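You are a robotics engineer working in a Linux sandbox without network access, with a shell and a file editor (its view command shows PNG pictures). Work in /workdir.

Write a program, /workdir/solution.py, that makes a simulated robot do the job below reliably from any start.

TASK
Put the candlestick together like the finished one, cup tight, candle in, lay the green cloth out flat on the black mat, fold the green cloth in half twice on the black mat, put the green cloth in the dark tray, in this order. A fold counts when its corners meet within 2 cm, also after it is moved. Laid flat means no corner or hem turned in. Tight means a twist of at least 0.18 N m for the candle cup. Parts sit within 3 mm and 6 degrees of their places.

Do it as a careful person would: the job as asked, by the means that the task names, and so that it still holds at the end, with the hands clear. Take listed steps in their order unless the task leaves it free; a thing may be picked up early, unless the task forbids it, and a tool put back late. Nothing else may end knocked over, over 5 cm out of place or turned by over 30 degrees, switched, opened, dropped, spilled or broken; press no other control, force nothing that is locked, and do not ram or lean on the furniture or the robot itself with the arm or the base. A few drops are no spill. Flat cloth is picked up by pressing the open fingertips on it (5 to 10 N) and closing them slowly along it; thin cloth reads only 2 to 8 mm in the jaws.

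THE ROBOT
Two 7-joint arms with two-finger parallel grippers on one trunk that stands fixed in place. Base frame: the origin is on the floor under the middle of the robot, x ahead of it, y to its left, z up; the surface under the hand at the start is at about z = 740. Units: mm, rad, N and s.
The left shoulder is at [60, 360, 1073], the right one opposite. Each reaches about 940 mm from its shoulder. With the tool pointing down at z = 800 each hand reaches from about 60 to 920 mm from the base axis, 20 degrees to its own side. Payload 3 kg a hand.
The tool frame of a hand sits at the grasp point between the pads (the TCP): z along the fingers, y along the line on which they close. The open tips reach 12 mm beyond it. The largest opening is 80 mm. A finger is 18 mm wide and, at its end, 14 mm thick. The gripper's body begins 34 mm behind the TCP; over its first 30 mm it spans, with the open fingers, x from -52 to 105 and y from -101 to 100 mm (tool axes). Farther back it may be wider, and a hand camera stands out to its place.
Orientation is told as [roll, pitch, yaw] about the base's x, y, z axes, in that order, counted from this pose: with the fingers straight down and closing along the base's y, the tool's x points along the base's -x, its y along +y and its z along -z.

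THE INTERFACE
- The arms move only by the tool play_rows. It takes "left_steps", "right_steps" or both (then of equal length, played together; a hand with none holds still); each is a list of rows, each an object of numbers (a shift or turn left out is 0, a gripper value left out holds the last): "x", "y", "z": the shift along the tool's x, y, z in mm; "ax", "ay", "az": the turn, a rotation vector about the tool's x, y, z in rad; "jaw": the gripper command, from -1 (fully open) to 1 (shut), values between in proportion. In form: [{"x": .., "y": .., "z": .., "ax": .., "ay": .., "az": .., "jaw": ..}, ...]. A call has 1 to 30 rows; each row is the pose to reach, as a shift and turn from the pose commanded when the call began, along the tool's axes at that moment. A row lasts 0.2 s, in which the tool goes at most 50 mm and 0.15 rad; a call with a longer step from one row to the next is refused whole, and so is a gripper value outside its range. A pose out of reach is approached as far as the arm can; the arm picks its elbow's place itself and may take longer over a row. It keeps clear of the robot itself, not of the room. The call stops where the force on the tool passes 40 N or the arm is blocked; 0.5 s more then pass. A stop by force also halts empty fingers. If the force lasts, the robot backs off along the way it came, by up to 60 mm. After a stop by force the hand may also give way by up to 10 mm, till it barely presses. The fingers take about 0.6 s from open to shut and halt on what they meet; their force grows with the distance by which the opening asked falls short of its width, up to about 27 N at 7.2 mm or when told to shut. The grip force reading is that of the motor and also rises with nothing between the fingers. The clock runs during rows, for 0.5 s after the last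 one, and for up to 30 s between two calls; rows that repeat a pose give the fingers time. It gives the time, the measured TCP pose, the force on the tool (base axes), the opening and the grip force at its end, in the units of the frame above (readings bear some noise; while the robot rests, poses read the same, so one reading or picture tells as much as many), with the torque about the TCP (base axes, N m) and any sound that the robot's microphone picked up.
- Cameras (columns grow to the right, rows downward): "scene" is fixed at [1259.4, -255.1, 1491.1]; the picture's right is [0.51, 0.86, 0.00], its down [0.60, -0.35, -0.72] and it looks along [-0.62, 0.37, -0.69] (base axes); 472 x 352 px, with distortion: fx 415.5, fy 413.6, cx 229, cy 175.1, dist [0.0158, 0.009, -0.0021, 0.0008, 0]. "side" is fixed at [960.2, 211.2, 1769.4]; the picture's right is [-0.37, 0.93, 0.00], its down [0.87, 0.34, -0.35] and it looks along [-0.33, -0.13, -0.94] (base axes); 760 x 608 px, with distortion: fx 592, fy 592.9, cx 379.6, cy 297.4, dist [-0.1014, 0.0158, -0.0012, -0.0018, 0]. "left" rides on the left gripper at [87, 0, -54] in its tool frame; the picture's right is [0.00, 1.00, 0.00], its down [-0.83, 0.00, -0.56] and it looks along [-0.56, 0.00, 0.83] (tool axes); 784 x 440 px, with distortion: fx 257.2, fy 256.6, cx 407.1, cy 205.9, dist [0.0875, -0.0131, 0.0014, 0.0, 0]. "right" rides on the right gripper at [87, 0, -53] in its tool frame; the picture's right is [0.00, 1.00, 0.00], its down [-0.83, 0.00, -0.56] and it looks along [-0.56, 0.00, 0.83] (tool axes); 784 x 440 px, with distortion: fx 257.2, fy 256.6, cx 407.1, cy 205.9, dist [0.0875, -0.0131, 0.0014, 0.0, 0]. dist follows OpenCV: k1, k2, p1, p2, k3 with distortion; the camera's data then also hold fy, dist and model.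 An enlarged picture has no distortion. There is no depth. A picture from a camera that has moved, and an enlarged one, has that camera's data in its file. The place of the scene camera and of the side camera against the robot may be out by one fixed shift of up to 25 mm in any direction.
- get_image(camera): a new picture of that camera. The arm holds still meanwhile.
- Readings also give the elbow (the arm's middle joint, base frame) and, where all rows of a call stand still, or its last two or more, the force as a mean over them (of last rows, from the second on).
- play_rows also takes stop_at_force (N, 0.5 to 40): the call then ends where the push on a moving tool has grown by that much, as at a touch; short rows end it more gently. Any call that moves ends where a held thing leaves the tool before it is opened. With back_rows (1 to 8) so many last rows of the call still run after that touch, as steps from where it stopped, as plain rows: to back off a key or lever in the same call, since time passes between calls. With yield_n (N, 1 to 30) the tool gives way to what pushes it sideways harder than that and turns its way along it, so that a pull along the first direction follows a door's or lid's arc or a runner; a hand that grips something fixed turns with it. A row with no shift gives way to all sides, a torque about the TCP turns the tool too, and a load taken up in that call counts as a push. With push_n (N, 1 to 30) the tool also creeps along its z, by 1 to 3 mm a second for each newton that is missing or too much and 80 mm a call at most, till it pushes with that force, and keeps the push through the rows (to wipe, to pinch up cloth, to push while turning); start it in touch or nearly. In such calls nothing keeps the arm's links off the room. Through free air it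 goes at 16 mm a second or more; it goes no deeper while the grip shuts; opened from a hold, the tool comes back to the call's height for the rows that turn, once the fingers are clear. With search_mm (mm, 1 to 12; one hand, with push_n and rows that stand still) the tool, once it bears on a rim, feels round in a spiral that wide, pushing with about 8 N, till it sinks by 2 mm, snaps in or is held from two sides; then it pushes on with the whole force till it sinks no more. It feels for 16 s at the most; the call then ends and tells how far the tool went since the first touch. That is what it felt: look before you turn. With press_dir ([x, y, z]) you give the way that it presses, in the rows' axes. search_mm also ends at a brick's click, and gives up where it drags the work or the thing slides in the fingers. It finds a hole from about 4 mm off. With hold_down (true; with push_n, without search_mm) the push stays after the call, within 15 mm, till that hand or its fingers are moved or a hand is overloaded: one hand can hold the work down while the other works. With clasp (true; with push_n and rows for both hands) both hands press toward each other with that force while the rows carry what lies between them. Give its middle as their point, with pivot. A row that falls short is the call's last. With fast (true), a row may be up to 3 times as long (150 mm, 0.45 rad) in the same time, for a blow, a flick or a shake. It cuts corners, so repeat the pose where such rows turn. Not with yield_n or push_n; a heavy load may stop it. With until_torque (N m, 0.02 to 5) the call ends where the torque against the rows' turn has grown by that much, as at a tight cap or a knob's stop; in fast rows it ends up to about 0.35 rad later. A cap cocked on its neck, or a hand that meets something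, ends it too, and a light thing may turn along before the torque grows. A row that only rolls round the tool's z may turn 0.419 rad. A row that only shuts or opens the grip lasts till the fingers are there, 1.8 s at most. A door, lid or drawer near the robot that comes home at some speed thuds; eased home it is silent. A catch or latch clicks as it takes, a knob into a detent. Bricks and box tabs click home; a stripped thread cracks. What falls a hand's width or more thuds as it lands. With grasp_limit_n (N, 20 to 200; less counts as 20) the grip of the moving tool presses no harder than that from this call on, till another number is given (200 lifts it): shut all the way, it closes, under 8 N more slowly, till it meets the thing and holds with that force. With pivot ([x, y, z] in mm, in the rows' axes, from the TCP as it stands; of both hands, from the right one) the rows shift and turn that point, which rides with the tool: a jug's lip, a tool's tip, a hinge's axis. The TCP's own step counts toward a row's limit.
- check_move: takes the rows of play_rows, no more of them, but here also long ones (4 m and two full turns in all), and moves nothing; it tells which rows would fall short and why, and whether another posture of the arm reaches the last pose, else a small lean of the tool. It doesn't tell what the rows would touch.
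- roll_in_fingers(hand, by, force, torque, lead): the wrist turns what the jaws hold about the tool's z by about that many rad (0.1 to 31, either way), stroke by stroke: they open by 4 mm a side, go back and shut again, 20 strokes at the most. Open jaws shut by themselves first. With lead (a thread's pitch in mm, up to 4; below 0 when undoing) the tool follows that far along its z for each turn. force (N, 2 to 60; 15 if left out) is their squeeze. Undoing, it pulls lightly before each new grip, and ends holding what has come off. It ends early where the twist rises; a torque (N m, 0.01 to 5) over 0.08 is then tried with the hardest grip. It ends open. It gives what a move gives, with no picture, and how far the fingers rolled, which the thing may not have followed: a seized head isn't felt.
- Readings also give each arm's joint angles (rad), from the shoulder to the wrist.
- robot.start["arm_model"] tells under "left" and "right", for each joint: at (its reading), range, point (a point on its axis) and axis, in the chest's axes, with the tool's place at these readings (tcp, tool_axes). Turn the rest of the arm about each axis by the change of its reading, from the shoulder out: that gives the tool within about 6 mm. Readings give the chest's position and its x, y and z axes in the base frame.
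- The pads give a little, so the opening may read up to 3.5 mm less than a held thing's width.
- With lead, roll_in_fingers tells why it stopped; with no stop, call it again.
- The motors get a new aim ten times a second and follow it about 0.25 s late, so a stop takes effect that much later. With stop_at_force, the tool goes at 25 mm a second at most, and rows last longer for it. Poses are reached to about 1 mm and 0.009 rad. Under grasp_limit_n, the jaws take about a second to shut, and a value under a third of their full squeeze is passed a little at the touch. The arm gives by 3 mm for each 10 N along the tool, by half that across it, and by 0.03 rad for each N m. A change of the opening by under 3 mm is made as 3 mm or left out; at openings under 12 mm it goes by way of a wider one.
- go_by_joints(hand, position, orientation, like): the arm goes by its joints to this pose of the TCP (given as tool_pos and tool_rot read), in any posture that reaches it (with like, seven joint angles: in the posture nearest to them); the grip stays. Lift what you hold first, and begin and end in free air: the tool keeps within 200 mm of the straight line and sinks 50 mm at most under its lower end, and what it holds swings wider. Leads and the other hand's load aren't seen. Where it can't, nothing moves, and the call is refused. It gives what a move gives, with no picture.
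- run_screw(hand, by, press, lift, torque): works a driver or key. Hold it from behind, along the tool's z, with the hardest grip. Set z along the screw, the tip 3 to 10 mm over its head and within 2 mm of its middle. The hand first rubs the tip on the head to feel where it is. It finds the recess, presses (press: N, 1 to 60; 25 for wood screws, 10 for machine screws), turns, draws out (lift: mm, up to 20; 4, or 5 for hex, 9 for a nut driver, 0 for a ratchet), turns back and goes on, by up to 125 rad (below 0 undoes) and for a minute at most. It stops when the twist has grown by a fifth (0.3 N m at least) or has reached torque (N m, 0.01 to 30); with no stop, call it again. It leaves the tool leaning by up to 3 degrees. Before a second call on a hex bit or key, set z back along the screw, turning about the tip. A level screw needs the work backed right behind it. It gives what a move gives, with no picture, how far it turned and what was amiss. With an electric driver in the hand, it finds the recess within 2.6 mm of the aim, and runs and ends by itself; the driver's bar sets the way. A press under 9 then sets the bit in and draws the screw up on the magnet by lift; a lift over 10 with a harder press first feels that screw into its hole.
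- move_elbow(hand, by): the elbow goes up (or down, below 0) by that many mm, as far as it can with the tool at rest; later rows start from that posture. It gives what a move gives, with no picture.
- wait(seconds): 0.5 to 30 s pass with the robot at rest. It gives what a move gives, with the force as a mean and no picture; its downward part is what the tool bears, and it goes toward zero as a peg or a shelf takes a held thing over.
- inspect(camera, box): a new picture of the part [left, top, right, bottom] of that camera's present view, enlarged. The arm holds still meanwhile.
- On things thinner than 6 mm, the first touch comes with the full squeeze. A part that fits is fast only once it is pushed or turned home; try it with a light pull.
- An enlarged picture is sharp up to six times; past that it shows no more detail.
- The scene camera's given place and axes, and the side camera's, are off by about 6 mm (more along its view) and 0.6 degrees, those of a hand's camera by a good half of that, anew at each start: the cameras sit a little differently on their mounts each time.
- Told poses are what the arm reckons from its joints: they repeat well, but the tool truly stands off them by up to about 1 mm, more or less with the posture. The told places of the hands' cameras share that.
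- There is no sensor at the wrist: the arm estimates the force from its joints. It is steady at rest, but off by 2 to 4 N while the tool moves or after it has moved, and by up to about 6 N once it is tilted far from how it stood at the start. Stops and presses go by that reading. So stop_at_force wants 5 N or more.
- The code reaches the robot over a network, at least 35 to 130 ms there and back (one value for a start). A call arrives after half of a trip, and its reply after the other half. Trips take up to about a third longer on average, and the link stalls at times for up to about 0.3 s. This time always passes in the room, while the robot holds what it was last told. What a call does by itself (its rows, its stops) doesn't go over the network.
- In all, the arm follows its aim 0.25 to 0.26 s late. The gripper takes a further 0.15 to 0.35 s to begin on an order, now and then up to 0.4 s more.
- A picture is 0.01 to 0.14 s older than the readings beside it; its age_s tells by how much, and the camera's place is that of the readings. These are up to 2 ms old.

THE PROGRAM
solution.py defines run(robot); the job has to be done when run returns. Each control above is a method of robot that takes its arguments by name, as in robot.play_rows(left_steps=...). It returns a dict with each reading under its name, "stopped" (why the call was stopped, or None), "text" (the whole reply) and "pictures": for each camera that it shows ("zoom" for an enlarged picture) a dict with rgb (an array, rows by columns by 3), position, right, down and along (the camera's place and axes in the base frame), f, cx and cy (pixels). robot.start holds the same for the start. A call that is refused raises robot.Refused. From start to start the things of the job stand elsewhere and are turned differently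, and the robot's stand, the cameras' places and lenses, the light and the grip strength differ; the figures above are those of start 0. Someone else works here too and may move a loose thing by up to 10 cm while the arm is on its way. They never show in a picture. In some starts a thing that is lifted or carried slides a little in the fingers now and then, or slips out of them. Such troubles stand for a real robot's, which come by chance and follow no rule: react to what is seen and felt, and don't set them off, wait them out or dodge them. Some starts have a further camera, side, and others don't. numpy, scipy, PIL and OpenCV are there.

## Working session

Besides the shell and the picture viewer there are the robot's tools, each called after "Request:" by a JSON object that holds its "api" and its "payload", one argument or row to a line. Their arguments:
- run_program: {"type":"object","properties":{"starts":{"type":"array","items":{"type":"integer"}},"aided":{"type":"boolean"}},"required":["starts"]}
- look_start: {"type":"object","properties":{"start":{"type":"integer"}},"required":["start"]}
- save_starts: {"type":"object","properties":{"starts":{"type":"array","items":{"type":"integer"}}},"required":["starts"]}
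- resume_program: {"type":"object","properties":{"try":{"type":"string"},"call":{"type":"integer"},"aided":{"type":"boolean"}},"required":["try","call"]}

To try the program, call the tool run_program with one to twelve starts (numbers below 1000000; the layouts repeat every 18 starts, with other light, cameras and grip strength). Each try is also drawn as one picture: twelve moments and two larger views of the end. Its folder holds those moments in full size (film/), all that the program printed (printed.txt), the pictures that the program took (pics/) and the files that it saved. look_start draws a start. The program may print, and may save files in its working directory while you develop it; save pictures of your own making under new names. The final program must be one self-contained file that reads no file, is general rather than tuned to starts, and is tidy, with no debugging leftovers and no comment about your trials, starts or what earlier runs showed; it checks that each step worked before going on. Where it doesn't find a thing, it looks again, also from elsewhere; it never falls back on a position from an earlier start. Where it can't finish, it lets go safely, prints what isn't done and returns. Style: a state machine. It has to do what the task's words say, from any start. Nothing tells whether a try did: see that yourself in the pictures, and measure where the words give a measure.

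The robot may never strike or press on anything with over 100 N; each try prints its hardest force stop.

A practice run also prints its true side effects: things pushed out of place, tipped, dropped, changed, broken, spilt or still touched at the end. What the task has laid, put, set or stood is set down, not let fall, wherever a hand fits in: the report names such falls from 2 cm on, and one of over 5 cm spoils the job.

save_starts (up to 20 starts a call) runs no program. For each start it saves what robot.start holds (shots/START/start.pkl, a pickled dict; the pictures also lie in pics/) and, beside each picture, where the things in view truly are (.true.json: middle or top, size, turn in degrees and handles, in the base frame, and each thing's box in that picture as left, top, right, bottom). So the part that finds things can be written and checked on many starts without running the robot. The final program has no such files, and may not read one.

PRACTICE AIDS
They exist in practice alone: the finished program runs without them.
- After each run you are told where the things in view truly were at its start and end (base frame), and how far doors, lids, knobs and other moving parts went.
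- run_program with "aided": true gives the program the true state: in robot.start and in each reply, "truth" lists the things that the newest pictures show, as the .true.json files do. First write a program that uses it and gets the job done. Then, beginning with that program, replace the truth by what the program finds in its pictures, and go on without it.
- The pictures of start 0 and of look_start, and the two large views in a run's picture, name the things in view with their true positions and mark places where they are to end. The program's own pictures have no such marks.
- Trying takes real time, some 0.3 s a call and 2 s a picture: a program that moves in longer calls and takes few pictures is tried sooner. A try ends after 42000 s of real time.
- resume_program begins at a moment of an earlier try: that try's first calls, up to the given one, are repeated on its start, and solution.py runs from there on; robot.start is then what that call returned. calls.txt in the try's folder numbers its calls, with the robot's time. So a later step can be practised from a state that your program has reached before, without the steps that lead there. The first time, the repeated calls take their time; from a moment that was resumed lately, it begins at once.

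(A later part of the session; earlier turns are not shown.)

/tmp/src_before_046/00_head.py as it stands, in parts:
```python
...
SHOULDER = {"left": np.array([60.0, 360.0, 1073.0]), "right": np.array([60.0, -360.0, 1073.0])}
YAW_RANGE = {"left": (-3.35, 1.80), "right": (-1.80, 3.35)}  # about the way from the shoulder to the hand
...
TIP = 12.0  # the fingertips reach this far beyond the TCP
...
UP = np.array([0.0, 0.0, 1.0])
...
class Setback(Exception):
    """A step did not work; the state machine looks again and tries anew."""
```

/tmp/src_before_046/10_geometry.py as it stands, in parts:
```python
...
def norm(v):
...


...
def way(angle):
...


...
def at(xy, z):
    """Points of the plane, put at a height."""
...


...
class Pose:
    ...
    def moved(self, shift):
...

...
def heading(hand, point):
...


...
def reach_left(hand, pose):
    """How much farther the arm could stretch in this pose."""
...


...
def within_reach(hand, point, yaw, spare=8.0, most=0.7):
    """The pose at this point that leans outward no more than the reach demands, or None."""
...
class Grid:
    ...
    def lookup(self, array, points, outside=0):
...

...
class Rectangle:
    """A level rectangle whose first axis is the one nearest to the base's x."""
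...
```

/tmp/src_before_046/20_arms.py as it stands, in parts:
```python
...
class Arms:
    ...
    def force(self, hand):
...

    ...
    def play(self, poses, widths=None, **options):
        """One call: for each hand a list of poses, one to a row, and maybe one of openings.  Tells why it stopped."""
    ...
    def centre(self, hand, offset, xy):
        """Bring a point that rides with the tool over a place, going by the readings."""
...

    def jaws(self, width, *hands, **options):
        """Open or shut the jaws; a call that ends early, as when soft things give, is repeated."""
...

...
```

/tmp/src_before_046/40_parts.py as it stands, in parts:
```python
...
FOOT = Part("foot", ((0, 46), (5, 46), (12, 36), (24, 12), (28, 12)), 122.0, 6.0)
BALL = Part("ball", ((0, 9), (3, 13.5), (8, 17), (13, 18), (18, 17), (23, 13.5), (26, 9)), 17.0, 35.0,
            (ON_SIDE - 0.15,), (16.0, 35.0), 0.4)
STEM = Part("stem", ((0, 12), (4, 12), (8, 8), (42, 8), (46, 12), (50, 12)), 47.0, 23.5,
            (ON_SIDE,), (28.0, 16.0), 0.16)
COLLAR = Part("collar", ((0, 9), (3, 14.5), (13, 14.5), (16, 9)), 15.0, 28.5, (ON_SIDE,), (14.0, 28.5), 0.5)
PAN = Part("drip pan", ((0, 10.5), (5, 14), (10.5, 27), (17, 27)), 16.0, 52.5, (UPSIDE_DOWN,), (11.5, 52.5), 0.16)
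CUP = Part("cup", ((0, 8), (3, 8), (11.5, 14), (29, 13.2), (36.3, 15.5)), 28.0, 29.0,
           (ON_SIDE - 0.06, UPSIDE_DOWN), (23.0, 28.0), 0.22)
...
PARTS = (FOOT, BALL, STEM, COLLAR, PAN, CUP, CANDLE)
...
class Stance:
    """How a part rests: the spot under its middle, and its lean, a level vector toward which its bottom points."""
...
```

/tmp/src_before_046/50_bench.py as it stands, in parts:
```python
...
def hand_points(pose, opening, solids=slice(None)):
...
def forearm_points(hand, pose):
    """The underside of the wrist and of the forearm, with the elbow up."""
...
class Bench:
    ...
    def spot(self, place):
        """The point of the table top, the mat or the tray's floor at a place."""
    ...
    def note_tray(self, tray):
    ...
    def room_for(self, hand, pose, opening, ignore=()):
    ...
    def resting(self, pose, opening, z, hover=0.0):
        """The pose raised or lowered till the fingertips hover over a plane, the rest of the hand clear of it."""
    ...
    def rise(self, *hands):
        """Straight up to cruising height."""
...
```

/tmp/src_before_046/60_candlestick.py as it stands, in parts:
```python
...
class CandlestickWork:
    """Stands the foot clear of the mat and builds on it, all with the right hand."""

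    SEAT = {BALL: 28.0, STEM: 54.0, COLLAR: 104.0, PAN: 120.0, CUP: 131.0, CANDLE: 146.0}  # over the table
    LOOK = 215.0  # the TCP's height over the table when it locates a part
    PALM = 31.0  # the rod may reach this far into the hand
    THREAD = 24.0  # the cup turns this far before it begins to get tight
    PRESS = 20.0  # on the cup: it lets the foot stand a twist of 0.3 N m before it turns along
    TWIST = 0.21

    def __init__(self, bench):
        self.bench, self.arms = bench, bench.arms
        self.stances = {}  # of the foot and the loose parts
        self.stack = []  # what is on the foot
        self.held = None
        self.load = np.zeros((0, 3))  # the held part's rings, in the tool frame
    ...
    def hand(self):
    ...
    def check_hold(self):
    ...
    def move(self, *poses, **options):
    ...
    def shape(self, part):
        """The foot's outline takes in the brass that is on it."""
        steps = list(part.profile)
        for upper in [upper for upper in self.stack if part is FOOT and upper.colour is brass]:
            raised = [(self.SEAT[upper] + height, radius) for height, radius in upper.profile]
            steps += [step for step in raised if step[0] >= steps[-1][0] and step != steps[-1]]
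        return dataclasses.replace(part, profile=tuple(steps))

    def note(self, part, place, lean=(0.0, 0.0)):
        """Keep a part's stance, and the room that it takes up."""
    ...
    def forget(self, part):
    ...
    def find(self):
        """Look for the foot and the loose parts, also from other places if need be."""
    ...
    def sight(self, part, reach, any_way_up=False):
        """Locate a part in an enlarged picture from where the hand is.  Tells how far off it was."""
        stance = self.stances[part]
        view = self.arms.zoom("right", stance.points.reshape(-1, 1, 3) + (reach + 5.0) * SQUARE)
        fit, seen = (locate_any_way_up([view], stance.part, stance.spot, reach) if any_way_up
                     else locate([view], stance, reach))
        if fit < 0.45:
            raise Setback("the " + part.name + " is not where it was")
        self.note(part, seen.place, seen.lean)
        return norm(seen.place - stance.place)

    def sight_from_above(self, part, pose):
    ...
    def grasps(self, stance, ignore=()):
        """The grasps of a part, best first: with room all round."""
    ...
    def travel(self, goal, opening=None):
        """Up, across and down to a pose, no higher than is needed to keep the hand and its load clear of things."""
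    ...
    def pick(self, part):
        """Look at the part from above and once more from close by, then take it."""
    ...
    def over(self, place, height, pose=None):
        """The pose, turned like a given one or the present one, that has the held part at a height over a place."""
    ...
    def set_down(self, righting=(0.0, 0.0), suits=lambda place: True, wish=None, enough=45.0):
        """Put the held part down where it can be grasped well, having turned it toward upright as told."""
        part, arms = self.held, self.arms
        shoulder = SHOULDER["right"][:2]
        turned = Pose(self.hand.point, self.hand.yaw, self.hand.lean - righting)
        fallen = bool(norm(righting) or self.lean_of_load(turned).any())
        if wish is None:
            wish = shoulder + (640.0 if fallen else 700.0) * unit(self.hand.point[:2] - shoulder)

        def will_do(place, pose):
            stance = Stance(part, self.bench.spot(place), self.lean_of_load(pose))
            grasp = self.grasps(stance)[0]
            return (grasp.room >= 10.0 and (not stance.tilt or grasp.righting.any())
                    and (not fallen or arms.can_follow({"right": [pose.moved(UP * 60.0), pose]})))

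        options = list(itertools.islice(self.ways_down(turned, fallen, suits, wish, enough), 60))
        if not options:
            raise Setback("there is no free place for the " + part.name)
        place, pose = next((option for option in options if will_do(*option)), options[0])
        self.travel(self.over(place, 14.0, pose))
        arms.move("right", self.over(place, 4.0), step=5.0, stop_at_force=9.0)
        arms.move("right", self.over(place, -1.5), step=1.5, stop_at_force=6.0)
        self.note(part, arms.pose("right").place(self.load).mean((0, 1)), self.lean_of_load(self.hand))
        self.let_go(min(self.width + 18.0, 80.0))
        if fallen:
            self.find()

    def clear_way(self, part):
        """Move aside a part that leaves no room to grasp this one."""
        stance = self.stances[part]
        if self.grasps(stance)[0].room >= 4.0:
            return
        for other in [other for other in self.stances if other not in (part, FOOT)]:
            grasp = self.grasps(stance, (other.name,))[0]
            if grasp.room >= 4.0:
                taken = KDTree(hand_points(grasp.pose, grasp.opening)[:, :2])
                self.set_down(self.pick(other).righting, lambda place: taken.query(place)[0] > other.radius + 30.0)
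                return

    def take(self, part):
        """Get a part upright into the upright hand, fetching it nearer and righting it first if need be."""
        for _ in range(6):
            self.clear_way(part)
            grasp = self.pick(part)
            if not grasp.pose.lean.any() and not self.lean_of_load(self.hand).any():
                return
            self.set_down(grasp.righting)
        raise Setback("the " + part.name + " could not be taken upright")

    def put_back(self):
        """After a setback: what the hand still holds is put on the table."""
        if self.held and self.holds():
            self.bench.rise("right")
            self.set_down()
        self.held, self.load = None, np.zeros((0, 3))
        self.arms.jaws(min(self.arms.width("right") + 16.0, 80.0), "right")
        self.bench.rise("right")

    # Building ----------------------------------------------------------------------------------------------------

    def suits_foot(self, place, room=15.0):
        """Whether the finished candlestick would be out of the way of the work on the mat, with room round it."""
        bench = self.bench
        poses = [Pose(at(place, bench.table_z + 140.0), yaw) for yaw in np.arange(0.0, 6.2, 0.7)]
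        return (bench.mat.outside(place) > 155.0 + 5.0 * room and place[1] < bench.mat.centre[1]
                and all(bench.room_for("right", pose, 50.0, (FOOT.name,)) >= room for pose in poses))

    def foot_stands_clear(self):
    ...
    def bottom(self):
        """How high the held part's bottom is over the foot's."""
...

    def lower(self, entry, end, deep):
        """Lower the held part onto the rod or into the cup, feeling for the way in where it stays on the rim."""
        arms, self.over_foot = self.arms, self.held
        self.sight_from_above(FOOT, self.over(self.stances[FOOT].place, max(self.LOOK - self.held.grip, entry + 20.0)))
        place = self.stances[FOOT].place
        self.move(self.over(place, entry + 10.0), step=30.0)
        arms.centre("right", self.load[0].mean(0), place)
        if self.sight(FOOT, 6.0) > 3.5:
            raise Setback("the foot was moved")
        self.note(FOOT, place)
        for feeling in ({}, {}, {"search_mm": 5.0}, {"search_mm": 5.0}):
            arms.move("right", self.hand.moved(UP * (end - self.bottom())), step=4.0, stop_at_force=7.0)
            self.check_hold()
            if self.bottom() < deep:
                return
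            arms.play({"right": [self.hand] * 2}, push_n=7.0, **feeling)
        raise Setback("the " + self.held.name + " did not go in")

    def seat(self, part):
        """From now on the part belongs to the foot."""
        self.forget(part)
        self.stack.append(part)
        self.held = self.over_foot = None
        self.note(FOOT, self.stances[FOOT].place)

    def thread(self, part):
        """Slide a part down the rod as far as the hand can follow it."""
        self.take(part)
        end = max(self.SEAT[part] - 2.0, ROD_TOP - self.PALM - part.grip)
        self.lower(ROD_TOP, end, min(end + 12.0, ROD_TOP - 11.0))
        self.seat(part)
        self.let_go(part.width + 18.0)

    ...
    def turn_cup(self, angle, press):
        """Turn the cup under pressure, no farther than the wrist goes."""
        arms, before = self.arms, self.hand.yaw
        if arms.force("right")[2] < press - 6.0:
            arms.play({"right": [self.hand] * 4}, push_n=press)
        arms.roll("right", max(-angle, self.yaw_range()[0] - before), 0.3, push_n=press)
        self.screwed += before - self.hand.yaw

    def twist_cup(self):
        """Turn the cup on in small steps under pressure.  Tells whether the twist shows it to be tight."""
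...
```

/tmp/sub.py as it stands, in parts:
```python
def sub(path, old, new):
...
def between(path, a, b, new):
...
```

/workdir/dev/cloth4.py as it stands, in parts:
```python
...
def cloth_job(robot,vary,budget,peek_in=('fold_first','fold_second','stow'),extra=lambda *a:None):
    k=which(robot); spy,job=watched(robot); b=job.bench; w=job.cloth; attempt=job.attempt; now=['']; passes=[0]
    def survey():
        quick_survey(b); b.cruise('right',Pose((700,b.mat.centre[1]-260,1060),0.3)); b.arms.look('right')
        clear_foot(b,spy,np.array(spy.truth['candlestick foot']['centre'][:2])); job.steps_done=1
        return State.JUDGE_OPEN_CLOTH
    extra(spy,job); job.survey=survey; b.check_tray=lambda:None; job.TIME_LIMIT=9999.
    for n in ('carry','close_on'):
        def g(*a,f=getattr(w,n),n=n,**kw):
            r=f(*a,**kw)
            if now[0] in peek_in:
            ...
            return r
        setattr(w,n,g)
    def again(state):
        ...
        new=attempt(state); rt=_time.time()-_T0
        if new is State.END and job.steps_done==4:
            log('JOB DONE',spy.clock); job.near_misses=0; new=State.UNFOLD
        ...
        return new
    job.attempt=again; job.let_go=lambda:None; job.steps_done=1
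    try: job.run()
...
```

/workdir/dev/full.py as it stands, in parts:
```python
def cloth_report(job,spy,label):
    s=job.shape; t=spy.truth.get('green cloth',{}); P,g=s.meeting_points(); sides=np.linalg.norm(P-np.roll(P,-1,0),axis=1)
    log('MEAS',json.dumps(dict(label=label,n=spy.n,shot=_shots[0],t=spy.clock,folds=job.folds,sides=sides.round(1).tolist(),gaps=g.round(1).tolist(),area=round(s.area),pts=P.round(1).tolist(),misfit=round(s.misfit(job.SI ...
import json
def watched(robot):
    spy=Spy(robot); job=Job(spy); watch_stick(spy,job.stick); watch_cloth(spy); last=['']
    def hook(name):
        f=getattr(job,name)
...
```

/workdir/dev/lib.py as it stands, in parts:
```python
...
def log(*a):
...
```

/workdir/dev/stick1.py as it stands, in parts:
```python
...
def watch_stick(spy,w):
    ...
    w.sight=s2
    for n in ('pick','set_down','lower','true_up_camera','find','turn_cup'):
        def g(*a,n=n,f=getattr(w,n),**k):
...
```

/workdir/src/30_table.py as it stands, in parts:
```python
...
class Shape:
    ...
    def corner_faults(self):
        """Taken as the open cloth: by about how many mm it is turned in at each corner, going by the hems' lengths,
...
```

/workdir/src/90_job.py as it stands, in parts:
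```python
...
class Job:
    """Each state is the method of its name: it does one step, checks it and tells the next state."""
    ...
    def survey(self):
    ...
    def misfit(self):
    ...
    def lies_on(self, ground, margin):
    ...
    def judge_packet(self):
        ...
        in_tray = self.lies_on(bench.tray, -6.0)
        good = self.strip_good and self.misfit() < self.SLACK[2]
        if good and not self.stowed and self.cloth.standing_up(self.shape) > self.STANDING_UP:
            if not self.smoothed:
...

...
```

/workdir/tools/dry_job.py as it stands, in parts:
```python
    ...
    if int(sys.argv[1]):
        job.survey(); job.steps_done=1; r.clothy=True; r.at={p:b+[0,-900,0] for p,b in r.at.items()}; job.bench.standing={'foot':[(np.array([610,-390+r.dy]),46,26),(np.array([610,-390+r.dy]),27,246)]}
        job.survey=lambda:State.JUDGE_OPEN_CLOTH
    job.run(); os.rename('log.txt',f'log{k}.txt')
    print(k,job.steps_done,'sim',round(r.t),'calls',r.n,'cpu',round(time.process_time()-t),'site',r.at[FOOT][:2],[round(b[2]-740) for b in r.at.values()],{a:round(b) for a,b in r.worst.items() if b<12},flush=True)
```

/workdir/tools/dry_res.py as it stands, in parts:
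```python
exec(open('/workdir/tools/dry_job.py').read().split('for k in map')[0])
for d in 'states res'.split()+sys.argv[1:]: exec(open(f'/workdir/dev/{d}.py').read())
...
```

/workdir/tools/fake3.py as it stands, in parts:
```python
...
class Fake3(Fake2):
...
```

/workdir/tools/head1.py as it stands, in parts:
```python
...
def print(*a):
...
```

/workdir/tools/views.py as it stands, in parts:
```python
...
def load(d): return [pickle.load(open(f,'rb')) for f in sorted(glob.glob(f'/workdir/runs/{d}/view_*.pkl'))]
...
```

```bash
cd /workdir && python - <<'E'
exec(open('/workdir/tools/sub.py').read())
sub('src/90_job.py',"good = self.strip_good and self.misfit() < self.SLACK[2]\n","good = self.strip_good and self.misfit() < self.SLACK[2] and (self.stowed or self.lies_on(bench.mat, 2.0))\n")
p='src/60_candlestick.py'
sub(p,'''            raised = [(self.SEAT[upper] + height, radius) for height, radius in upper.profile]
''','''            seat = self.SEAT[upper] + self.CUP_TRAVEL * max(0.0, 1.0 - self.screwed / self.THREAD) * (upper is CUP)
            raised = [(seat + height, radius) for height, radius in upper.profile]
''')
sub(p,'''    PRESS = 20.0  # on the cup''','''    CUP_TRAVEL = 4.0  # and sinks so much meanwhile
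    SLID = 24.0  # a held part may have slid so far down in the fingers
    PRESS = 20.0  # on the cup''')
sub(p,"        if fit < 0.45:\n","        if fit < (0.33 if part is FOOT else 0.45):\n")
sub(p,'''        self.screwed += before - self.hand.yaw
''','''        self.screwed += before - self.hand.yaw
        self.note(FOOT, self.stances[FOOT].place)
''')
sub(p,'''        self.travel(self.over(place, 14.0, pose))
''','''        self.travel(self.over(place, self.SLID, pose))
''')
between(p,'''    def lower(self, entry, end, deep):''','''    def seat(self, part):''','''    def lower(self, entry, end, deep):
        """Lower the held part onto the rod or into the cup, feeling for the way in where it stays on the rim."""
        arms, self.over_foot = self.arms, self.held
        above = entry + self.SLID
        self.sight_from_above(FOOT, self.over(self.stances[FOOT].place, max(self.LOOK - self.held.grip, above)))
        place = self.stances[FOOT].place
        self.move(self.over(place, above), step=30.0)
        arms.move("right", self.over(place, entry + 10.0), step=5.0, stop_at_force=7.0)
        arms.centre("right", self.load[0].mean(0), place)
        if self.sight(FOOT, 6.0) > 3.5:
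            raise Setback("the foot was moved")
        self.note(FOOT, place)
        for feeling in ({}, {}, {"search_mm": 5.0}, {"search_mm": 5.0}):
            arms.move("right", self.hand.moved(UP * (end - self.bottom())), step=4.0, stop_at_force=7.0)
            self.check_hold()
            if self.bottom() < deep:
                return
            arms.play({"right": [self.hand] * 2}, push_n=7.0, **feeling)
        if not self.has_caught():
            raise Setback("the " + self.held.name + " did not go in")

    def has_caught(self):
        """Whether a light pull finds the held part fast on the foot, as when it has slid in the fingers and so is
        deeper than it seems."""
        start = self.hand
        self.arms.move("right", start.moved(UP * 7.0), step=2.0, rest=3)
        caught = self.arms.force("right")[2] < -6.0
        if caught:
            self.arms.move("right", start, step=2.0, stop_at_force=20.0)
        return caught

''')
between(p,'''    def clear_way(self, part):''','''    def take(self, part):''','''    def clear_way(self, part):
        """Where there is no room to grasp a part, move aside another that is in the way, or else drag it free."""
        stance = self.stances[part]
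        room = self.grasps(stance)[0].room
        if room >= 4.0:
            return
        for other in [other for other in self.stances if other not in (part, FOOT)]:
            grasp = self.grasps(stance, (other.name,))[0]
            if grasp.room >= 4.0 and self.grasps(self.stances[other])[0].room >= 2.0:
                taken = KDTree(hand_points(grasp.pose, grasp.opening)[:, :2])
                self.set_down(self.pick(other).righting, lambda place: taken.query(place)[0] > other.radius + 30.0)
                return
        if room < 2.0 and part is not FOOT:
            self.drag_free(part)

    def ways_out(self, stance):
        """Strokes with shut fingers on top of a part that take it clear of what stands round it, the shortest first."""
        bench, ignore = self.bench, (stance.part.name,)
        body, top = stance.points.reshape(-1, 3)[::3], stance.points[..., 2].max()
        low, high = heading("right", stance.place) + np.array(YAW_RANGE["right"])
        hands = [within_reach("right", at(stance.place, top + TIP), yaw) for yaw in np.arange(low + 0.1, high, 0.25)]
        hands = [bench.resting(pose.moved(at(-TIP * pose.lean, 0.0)), 0.0, top) for pose in hands if pose]
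        for far, angle in itertools.product((35.0, 60.0, 90.0), np.arange(0.0, 6.2, 0.39)):
            steps = at(np.outer(np.linspace(0.0, far, 6), way(angle)), 0.0)
            rooms = [bench.room(body + step, ignore) for step in steps]
            goal = Stance(stance.part, stance.spot + steps[-1], stance.lean)
            if (min(rooms) < min(rooms[0], 3.0) or not bench.grid.lookup(bench.top, goal.place - [40.0, 0.0], False)
                    or norm(goal.place - SHOULDER["right"][:2]) > 800.0 or self.grasps(goal)[0].room < 8.0):
                continue
            for pose in hands:
                room = min(bench.room_for("right", pose.moved(step), 0.0, ignore) for step in steps)
                if room >= 3.0 and reach_left("right", pose.moved(steps[-1])) > 0.0:
                    yield min(room, 12.0) - 0.1 * far, pose, steps[-1]

    def drag_free(self, part):
        """Press the shut fingers on a part and draw it to where it can be grasped."""
        options = list(itertools.islice(self.ways_out(self.stances[part]), 40))
        if not options:
            raise Setback("the " + part.name + " is hemmed in")
        _, pose, stroke = max(options, key=lambda option: option[0])
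        self.arms.jaws(0.0, "right")
        self.travel(pose.moved(UP * 15.0))
        self.arms.move("right", pose.moved(-UP * 4.0), step=2.0, stop_at_force=6.0)
        self.arms.move("right", self.hand.moved(stroke), step=5.0, push_n=7.0)
        self.bench.rise("right")
        self.find()

''')
sub('dev/cloth4.py',"[:2])); job.steps_done=1","[:2])); job.done[job.BUILT]=True")
sub('dev/cloth4.py',"job.steps_done==4","all(job.done.values())")
sub('dev/cloth4.py',"job.let_go=lambda:None; job.steps_done=1","job.let_go=lambda:None")
sub('dev/full.py',"job.steps_done==4","all(job.done.values())")
sub('tools/dry_job.py',"job.survey(); job.steps_done=1;","job.survey(); job.done[job.BUILT]=True;")
sub('tools/dry_job.py',"print(k,job.steps_done,","print(k,sum(job.done.values()),")
sub('dev/full.py',"corners=t.get('own_corners'),open=","faults=s.corner_faults().round(1).tolist() if s.area>.9*292**2 else None,corners=t.get('own_corners'),open=")
sub('dev/full.py',"    def hook(name):","    su=job.cloth.standing_up\n    def su2(s): r=su(s); log('STANDING',round(r,1)); return r\n    job.cloth.standing_up=su2\n    def hook(name):")
sub('dev/stick1.py',"'find','turn_cup')","'find','turn_cup','has_caught','drag_free')")
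E
mkdir -p /tmp/w && cd /tmp/w && (time python /workdir/tools/dry_job.py 0 0 20 2>&1 | tail -60)
```

```text
   reach! right [ 868.9 -250.  1058. ] 3.28 [0.1 0. ] -1
CLOTH open_further 315
CLOTH open_further 345
CLOTH fold_first 376
CLOTH fold_second 407
CLOTH stow 459
CLOTH open_further 511
CLOTH open_further 540
CLOTH fold_first 571
CLOTH fold_second 602
CLOTH stow 654
0 4 sim 680 calls 400 cpu 63 site [ 605.1 -390.4] [0, 28, 54, 104, 120, 131, 146] {'table': 7, 'candle': 11}
THREAD_PART: the stem slipped out of the fingers
SET_ON_CUP: the cup slipped out of the fingers
SET_ON_CUP: the cup is hemmed in
SET_ON_CUP: the cup is hemmed in
SET_ON_CUP: the cup is hemmed in
SET_ON_CUP: the cup is hemmed in
SET_ON_CUP: the cup is hemmed in
SET_ON_CUP: the cup is hemmed in
SET_ON_CUP: the cup is hemmed in
SET_ON_CUP: the cup is hemmed in
Not done as asked: put the candlestick together; lay the green cloth out flat; fold the green cloth twice; put the green cloth in the dark tray.
20 0 sim 375 calls 224 cpu 115 site [ 605.  -390.2] [0, 28, 54, 104, 120, 13, 0] {'table': 6, 'box3': 10, 'drip pan': 10, 'candle': 11}
real	2m24.359s
user	2m57.091s
sys	0m2.808s
```

```bash
cd /tmp/w && grep -E "^< find" log20.txt | tail -2; cat /workdir/tools/fake3.py | head -70
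```

```text
< find t=357.4    foot[ 604.7 -389.8] candle[ 744.8 -254.8] cup[ 917.1 -287.8]L1.51,-3.02
< find t=372.6    foot[ 604.7 -389.8] candle[ 744.8 -254.8] cup[ 917.1 -287.8]L1.51,-3.02
# stand-in with parts that can lie any way up, and slips
exec(open('/workdir/tools/fake2.py').read())
class Fake3(Fake2):
    def __init__(s,k,move=None,drops=None,seed=0):
        super().__init__(k,move); s.R={p:np.eye(3) for p in PARTS}; s.drops=dict(drops or {}); s.rng=np.random.default_rng(seed)
    def pts(s,p,n=24): return s.at[p]+rings(p.profile,n)@s.R[p].T
    def on_stick(s,p): return p is not FOOT and norm(s.at[p][:2]-s.at[FOOT][:2])<4
    def settle(s,p,lean=None,shift=0):
        if lean is None:
            b=-s.R[p][:,2]
            if p.reversible and b[2]>0: b=-b
            t=math.acos(np.clip(-b[2],-1,1)); r=min((0.,*p.falls),key=lambda r:abs(r-t)-(0.4 if p is PAN and r==0 else 0)); lean=r*way(angle_of(b))
            if p is not PAN and abs(r-t)>0.2: print('   dropped askew',p.name,t)
        if s.on_stick(p): s.at[p][2]=s.support(p); s.R[p]=np.eye(3); return
        st=Stance(p,at(s.pts(p).mean((0,1))[:2]+shift,740.),lean); s.at[p]=st.base; s.R[p]=st.turn
    def play_rows(s,**k):
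        rows=k.get('right_steps'); s.r=dict(s.r); stop=None
        if rows and 'left_steps' not in k:
            P0=s.P['right']; prev=P0
            for i,r in enumerate(rows):
                P=Pose.from_axes(P0.place([r[a] for a in 'xyz']),P0.axes@Rotation.from_rotvec([r[a] for a in('ax','ay','az')]).as_matrix(),prev.yaw)
                if s.hold is CUP and 'push_n' in k: s.rolled+=prev.yaw-P.yaw
                prev=P; low=754-P.point[2] if P.point[1]>s.dy-90 and not P.lean.any() else 740-hand_points(P,s.r['right_width'])[:,2].min()
                if s.hold:
                    s.at[s.hold]=P.place(s.off); s.R[s.hold]=P.axes@s.rel; low=max(low,s.support(s.hold)-s.pts(s.hold)[...,2].min())
                    if s.hold in s.drops and P.point[2]>850:
                        s.settle(s.hold,s.drops.pop(s.hold)*way(s.rng.uniform(0,6.3)),s.rng.uniform(-12,12,2)); s.hold=None; stop='left the tool'; low=0; s.r['right_width']=0
                if low>0.01:
                    if 'stop_at_force' not in k and low>1: print('   RAM',low)
                    d=P0.axes.T@(UP*low); r=dict(r,**{a:r[a]+d[j] for j,a in enumerate('xyz')}); stop='force'
                    if s.hold: s.at[s.hold][2]+=low
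                s.check(P)
                if stop: k['right_steps']=rows[:i]+[r]; break
            if 'jaw' in rows[-1]:
                w=40*(1-rows[-1]['jaw'])
                if w<1 and not s.hold:
                    for p in PARTS:
                        prof=p.profile+(((28,3),(141,3)) if p is FOOT else ())
                        hs=np.arange(0,prof[-1][0]+.1,1.); L=(s.at[p]+rings(list(zip(hs,np.interp(hs,*zip(*prof)))),36).reshape(-1,3)@s.R[p].T-P.point)@P.axes
                        L=L[(np.abs(L[:,0])<9)&(L[:,2]<12)&(L[:,2]>-8)&(np.abs(L[:,1])<s.r['right_width']/2+1)]
                        if len(L)>5: s.hold=p; s.gripw=np.ptp(L[:,1]); s.off=P.axes.T@(s.at[p]-P.point); s.rel=P.axes.T@s.R[p]
                elif s.hold and w>s.gripw+3: s.settle(s.hold); s.hold=None
        s.held=s.gripw if s.hold and rows else 0
        r=Fake.play_rows(s,**k); r['stopped']=stop; r['right_torque']=[0,0,0.3*(s.rolled>25.6 and s.hold is CUP)]; r['right_ft_force']=[0,0,0]; return r
    def check(s,P):
        pts=np.r_[hand_points(P,s.r['right_width']),forearm_points('right',P)]
        s.worst['table']=min(s.worst.get('table',99),np.r_[hand_points(P,40,slice(2,None)),forearm_points('right',P)][:,2].min()-740)
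        if s.hold: pts=np.r_[pts,s.pts(s.hold,12).reshape(-1,3)]
        for i,(x,y,z,c) in enumerate(s.boxes):
            lo,hi=np.array([x,y,z]).T; d=np.linalg.norm(np.maximum(np.maximum(lo-pts,pts-hi),0),axis=1).min(); s.worst['box%d'%i]=min(d,s.worst.get('box%d'%i,99))
        for p,b in s.at.items():
            if p is s.hold or norm(s.pts(p).mean((0,1))[:2]-P.point[:2])<8+25*(s.R[p][2,2]<.9): continue
            L=(pts-b)@s.R[p]
            for R,H in ([(p.radius,p.height)] if p is not FOOT else [(46,8),(30,20),(3,141)]):
                d=np.hypot(np.maximum(np.linalg.norm(L[:,:2],axis=1)-R,0),np.maximum(np.maximum(L[:,2]-H,-L[:,2]),0)).min(); s.worst[p.name]=min(d,s.worst.get(p.name,99))
    def render(s,h,box=None):
        keep=s.at; s.at={}; c=super().render(h,box); s.at=keep; v=View(c,h); im=c['rgb']
        items=[(np.concatenate(q),(170,40,38) if p is CANDLE else (200,160,30)) for p in PARTS for R in [s.pts(p,40)] for q in zip(R,R[1:])]
        for pts,col in sorted(items,key=lambda i:-norm(i[0].mean(0)-v.position)):
            loc=(pts-v.position)@v.axes; px=loc[loc[:,2]>15]
            if len(px)>2: px=px[:,:2]/px[:,2:]*v.focal+v.middle; cv2.fillConvexPoly(im,cv2.convexHull(np.round(np.clip(px,-2e4,2e4)*16).astype(np.int32)),col,cv2.LINE_AA,4)
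        return c
```

```bash
cd /tmp/w && cat > /tmp/t3.py <<'E'
exec(open('/workdir/tools/fake3.py').read())
import time,pickle
np.set_printoptions(suppress=True,precision=1,linewidth=200)
r=Fake3(14); job=Job(r); b=job.bench; w=job.stick
if os.path.exists('/tmp/w/bench14.pkl'): b.__dict__.update(pickle.load(open('/tmp/w/bench14.pkl','rb')))
else:
    job.survey(); pickle.dump(dict(table_z=b.table_z,top=b.top,heights=b.heights,mat=(b.mat.centre,b.mat.size,b.mat.yaw),tray=(b.tray.centre,b.tray.size,b.tray.yaw)),open('/tmp/w/bench14.pkl','wb')); sys.exit()
b.mat=Rectangle(*b.mat); b.note_tray(Rectangle(*b.tray)); w.stack=[BALL,STEM,COLLAR]; w.note(FOOT,np.array([604.5,-392.5]))
rng=np.random.default_rng(1)
cases=[(PAN,(660,-337.5),(math.pi,0)),(CUP,(917.1,-287.8),1.51*way(-3.02))]
while len(cases)<int(sys.argv[1]):
    p=PARTS[rng.integers(1,7)]; xy=(rng.uniform(560,930),rng.uniform(-480,-200)); lean=rng.choice((0,*p.falls))*way(rng.uniform(0,6.3))
    st=Stance(p,b.spot(np.array(xy)),lean); room=b.room(st.points.reshape(-1,3))
    if -6<room and (room<30 or xy[0]>860): cases.append((p,xy,lean))
for p,xy,lean in cases:
    w.note(p,np.array(xy),lean); st=w.stances[p]; t=time.process_time()
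    try: room=w.grasps(st)[0].room
    except Setback: room=-99
    out=''
    if room<2:
        o=list(itertools.islice(w.ways_out(st),40)); out=len(o)
        if o: m,pose,stroke=max(o,key=lambda o:o[0]); out=(len(o),round(m),pose.point,round(pose.yaw,1),pose.lean,stroke)
        print(p.name,np.array(xy),np.array(lean),'far',round(norm(st.place-SHOULDER['right'][:2])),'room',round(room),out,round(time.process_time()-t,1),flush=True)
    w.forget(p)
E
rm -f bench14.pkl; python /tmp/t3.py 2; python /tmp/t3.py 100
```

```text
drip pan [ 660.  -337.5] [3.1 0. ] far 600 room 0 (25, 2, array([ 660. , -337.5,  769. ]), -1.4, array([0., 0.]), array([13.7, 32.2,  0. ])) 16.5
cup [ 917.1 -287.8] [-1.5 -0.2] far 860 room -5 0 1.0
collar [ 911.7 -439.6] [ 1.5 -0.5] far 855 room -5 0 0.2
cup [ 851.7 -395.1] [-0.  0.] far 792 room -5 0 3.7
candle [ 709.2 -423. ] [-0.  0.] far 652 room -5 (40, 8, array([ 709.2, -423. ,  846. ]), -1.3, array([ 0., -0.]), array([-14.3, -31.9,   0. ])) 3.6
ball [ 663.8 -344.1] [ 1.4 -0.1] far 604 room -11 (38, 2, array([ 663.8, -344.1,  787.4]), -1.7, array([0., 0.]), array([24.9, 24.6,  0. ])) 11.3
cup [ 918.9 -335.5] [0. 0.] far 859 room -5 0 0.9
collar [ 755.6 -351.4] [0. 0.] far 696 room -5 0 6.4
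ball [ 863.3 -288.7] [ 0. -0.] far 806 room -5 0 6.8
candle [ 856.9 -426.4] [0. 0.] far 800 room -5 0 4.5
collar [ 664.3 -419.7] [-1.  -1.2] far 607 room -11 0 8.2
candle [ 916.6 -437.9] [-1.6  0.2] far 860 room -5 0 0.5
drip pan [ 794.3 -373.5] [-0. -0.] far 734 room -5 0 7.1
stem [ 696.  -449.3] [0. 0.] far 642 room -5 0 7.8
collar [ 676.2 -392.3] [-0. -0.] far 617 room -5 0 3.7
drip pan [ 740.7 -420.4] [0. 0.] far 683 room -5 0 6.1
candle [ 850.5 -397.4] [ 0.2 -1.6] far 791 room -5 0 5.6
cup [ 873.4 -445.2] [-0. -0.] far 818 room -5 0 3.3
cup [ 705.2 -415.1] [ 0. -0.] far 648 room -5 0 5.7
drip pan [ 920.6 -304.9] [-0. -0.] far 862 room -5 0 0.9
drip pan [ 674.3 -369.2] [ 2.9 -1.1] far 614 room -5 0 20.9
candle [ 701.  -373.2] [-1.6 -0.1] far 641 room -5 0 4.5
drip pan [ 723.8 -421.4] [ 2.6 -1.7] far 667 room -5 0 24.5
collar [ 841.5 -472.6] [-0.  0.] far 790 room -5 0 3.3
collar [ 736.5 -444.3] [0. 0.] far 682 room -5 0 5.3
collar [ 653.  -458.9] [ 1.5 -0.3] far 601 room -11 0 4.2
collar [ 846.3 -331.8] [-1.2 -1. ] far 787 room -5 0 5.6
drip pan [ 912.3 -436.8] [-0. -0.] far 856 room -5 0 0.3
cup [ 825.4 -402.6] [0. 0.] far 767 room -5 0 5.0
ball [ 693.3 -453.8] [-0. -0.] far 640 room -5 0 5.7
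ball [ 657.8 -399.3] [0. 0.] far 599 room -5 0 4.0
ball [ 813.5 -436.2] [-0.  0.] far 757 room -5 0 5.2
ball [ 887.3 -391.3] [0. 0.] far 828 room -5 0 2.6
cup [ 685. -443.] [-2.4  2. ] far 630 room -5 0 22.6
collar [ 883.5 -362.7] [0. 0.] far 824 room -5 0 2.7
candle [ 790.3 -447.3] [1.2 1. ] far 735 room -5 0 4.8
ball [ 816.4 -434.2] [1.4 0.2] far 760 room -5 0 6.1
collar [ 916.9 -299.2] [ 0. -0.] far 859 room -5 0 1.4
ball [ 839.4 -461.7] [0. 0.] far 786 room -5 0 3.6
collar [ 776.4 -461.7] [1.5 0.5] far 724 room -5 0 5.7
cup [ 792.  -424.9] [0. 0.] far 735 room -5 0 5.3
stem [ 753.2 -345.9] [-0. -0.] far 693 room 0 (40, 2, array([ 753.2, -345.9,  802. ]), -1.4, array([0., 0.]), array([32.4, 13.3,  0. ])) 1.9
candle [ 848.1 -402.2] [ 0. -0.] far 789 room -5 0 3.6
stem [ 672.4 -431.2] [-1.6  0.1] far 616 room -5 0 8.9
cup [ 790.5 -340.4] [1.5 0.3] far 731 room -5 (12, 2, array([ 790.5, -340.4,  782.9]), 1.6, array([0., 0.]), array([13.7, 32.2,  0. ])) 13.0
ball [ 805.8 -435. ] [-1.3  0.5] far 750 room -5 0 7.0
stem [ 794.  -373.3] [-0. -0.] far 734 room -5 0 6.0
collar [ 736.6 -372. ] [-0. -0.] far 677 room -5 0 6.0
drip pan [ 925.4 -366.3] [-0.  0.] far 865 room -5 0 0.6
ball [ 732.7 -403.5] [-0.3  1.4] far 674 room -5 0 9.5
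ball [ 915.8 -299.1] [-0.3  1.4] far 858 room -5 0 1.6
collar [ 722.8 -363.4] [-0.4 -1.5] far 663 room -5 0 12.7
stem [ 750. -407.] [-0.  0.] far 692 room -5 0 8.2
cup [ 633.  -450.9] [-2.5  1.9] far 580 room -5 (14, 2, array([ 633. , -450.9,  788.3]), -1.9, array([ 0., -0.]), array([ -2.9, -90. ,   0. ])) 10.8
collar [ 765.7 -319.4] [0. 0.] far 707 room 0 (36, 2, array([ 765.7, -319.4,  768. ]), -1.6, array([0., 0.]), array([24.9, 24.6,  0. ])) 6.7
collar [ 765.9 -361.5] [ 1.4 -0.8] far 706 room -5 0 14.2
collar [ 840.2 -392.5] [-0.  0.] far 781 room -5 0 4.2
collar [ 902.6 -479.4] [0.8 1.3] far 851 room -5 0 1.1
drip pan [ 706.  -399.4] [ 3.1 -0.7] far 647 room -5 0 22.1
collar [ 715.1 -405.8] [1.6 0.2] far 657 room -8 0 10.0
drip pan [ 848.9 -474.4] [0. 0.] far 797 room -5 0 3.6
drip pan [ 756.8 -378.3] [ 0. -0.] far 697 room -5 0 6.4
stem [ 675.7 -408.5] [-0. -0.] far 618 room -5 0 7.3
candle [ 831.3 -365.8] [-1.6  0.1] far 771 room -5 0 3.7
collar [ 882.5 -441.3] [-0.  0.] far 827 room -5 0 2.0
stem [ 814.1 -387.8] [-0. -0.] far 755 room -5 0 5.0
stem [ 927.2 -468.1] [ 0.7 -1.4] far 874 room -5 0 0.1
drip pan [ 864.3 -395.9] [-0. -0.] far 805 room -5 0 2.3
cup [ 607.6 -333. ] [-1.5 -0.4] far 548 room -12 (28, 7, array([ 607.6, -333. ,  782.9]), 2.1, array([0., 0.]), array([ 0.4, 35. ,  0. ])) 6.1
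collar [ 720.1 -479. ] [0.4 1.5] far 671 room -5 (1, -4, array([ 720.1, -479. ,  781. ]), 1.6, array([ 0., -0.]), array([ 81.7, -37.8,   0. ])) 2.6
stem [ 869.5 -418.7] [-1.3 -0.9] far 812 room -5 0 2.2
cup [ 744.  -452.6] [-0. -0.] far 690 room -5 0 5.5
ball [ 929.5 -346.8] [-0.4  1.4] far 870 room -5 0 0.4
```

```bash
cd /tmp/w && cat > /tmp/t4.py <<'E'
src=open('/tmp/t3.py').read().split('rng=np')[0]; exec(src)
print(r.boxes)
w.note(CUP,np.array((917.1,-287.8)),1.51*way(-3.02)); st=w.stances[CUP]; top=st.points[...,2].max()
for g in w.grasps(st)[:5]: print(g.pose.point,round(g.pose.yaw,2),g.pose.lean,g.room)
for yaw in np.arange(-1.7,3.4,.3):
    pose=within_reach('right',at(st.place,top+TIP),yaw,most=.95); pose=b.resting(pose.moved(at(-TIP*pose.lean,0)),0.,top)
    print(round(yaw,1),pose.point,pose.lean,b.room(hand_points(pose,0.),('cup',)),b.room(forearm_points('right',pose),('cup',)))
H=b.heights; xy=b.grid.xy
im=cv2.applyColorMap((np.clip(H,0,255)).astype(np.uint8),cv2.COLORMAP_JET); print(b.grid.shape,xy[0,0],xy[1,0])
for i in range(0,H.shape[0],2):
    if -520<xy[i,0,1]<-250: print(int(xy[i,0,1]),' '.join(f'{int(H[i,j]/10):2d}' if H[i,j] else ' .' for j in range(46,116,2)))
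print(xy[0,46:116:2,0])
E
python /tmp/t4.py
```

```text
[((675, 875), (-462.0, -358.0), (740, 762), (150, 100, 60)), ((694, 706), (-449.0, -371.0), (762, 790), (150, 100, 60)), ((767, 777), (-444.0, -376.0), (762, 794), (150, 40, 40)), ((840, 860), (-392.0, -372.0), (762, 1010), (140, 85, 50)), ((840, 860), (-448.0, -428.0), (762, 1010), (140, 85, 50)), ((674, 698), (-760.0, -490.0), (740, 762), (120, 60, 40)), ((642, 868), (287.0, 513.0), (740, 765), (95, 62, 55)), ((1045, 1065), (-50.0, -30.0), (740, 986), (200, 160, 30))]
[ 921.9 -287.2  756.8] 3.26 [0.6 0.1] -5.0
[ 921.9 -287.2  756.7] 3.26 [0.8 0.1] -5.0
[ 921.9 -287.2  756.8] 2.86 [ 0.6 -0.2] -5.0
[ 921.9 -287.2  756.7] 2.86 [ 0.8 -0.2] -5.0
[ 921.9 -287.2  756.7] 2.51 [ 0.6 -0.5] -5.0
-1.7 [ 912.  -288.2  788.4] [0.4 0. ] 25.0 -5.0
-1.4 [ 912.  -288.2  788. ] [0.4 0. ] 15.0 -5.0
-1.1 [ 912.  -288.2  788.6] [0.4 0. ] 5.0 -5.0
-0.8 [ 912.  -288.2  788.7] [0.4 0. ] -5.0 -5.0
-0.5 [ 912.  -288.2  788.3] [0.4 0. ] -5.0 -5.0
-0.2 [ 912.  -288.2  787.2] [0.4 0. ] -5.0 -5.0
0.1 [ 912.  -288.2  785.9] [0.4 0. ] -5.0 -5.0
0.4 [ 912.  -288.2  787.4] [0.4 0. ] 15.0 -5.0
0.7 [ 912.  -288.2  788.4] [0.4 0. ] 5.0 -5.0
1.0 [ 912.  -288.2  788.8] [0.4 0. ] -5.0 -5.0
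1.3 [ 912.  -288.2  788.5] [0.4 0. ] -5.0 -5.0
1.6 [ 912.  -288.2  787.8] [0.4 0. ] 0.0 -5.0
1.9 [ 912.  -288.2  788.4] [0.4 0. ] 15.0 -5.0
2.2 [ 912.  -288.2  788.7] [0.4 0. ] 0.0 -5.0
2.5 [ 912.  -288.2  788.6] [0.4 0. ] -5.0 -5.0
2.8 [ 912.  -288.2  787.8] [0.4 0. ] -5.0 -5.0
3.1 [ 912.  -288.2  786.5] [0.4 0. ] -5.0 -5.0
(150, 320) [ 400. -750.] [ 405. -750.]
[400. 400. 400. 400. 400. 400. 400. 400. 400. 400. 400. 400. 400. 400. 400. 400. 400. 400. 400. 400. 400. 400. 400. 400. 400. 400. 400. 400. 400. 400. 400. 400. 400. 400. 400.]
```

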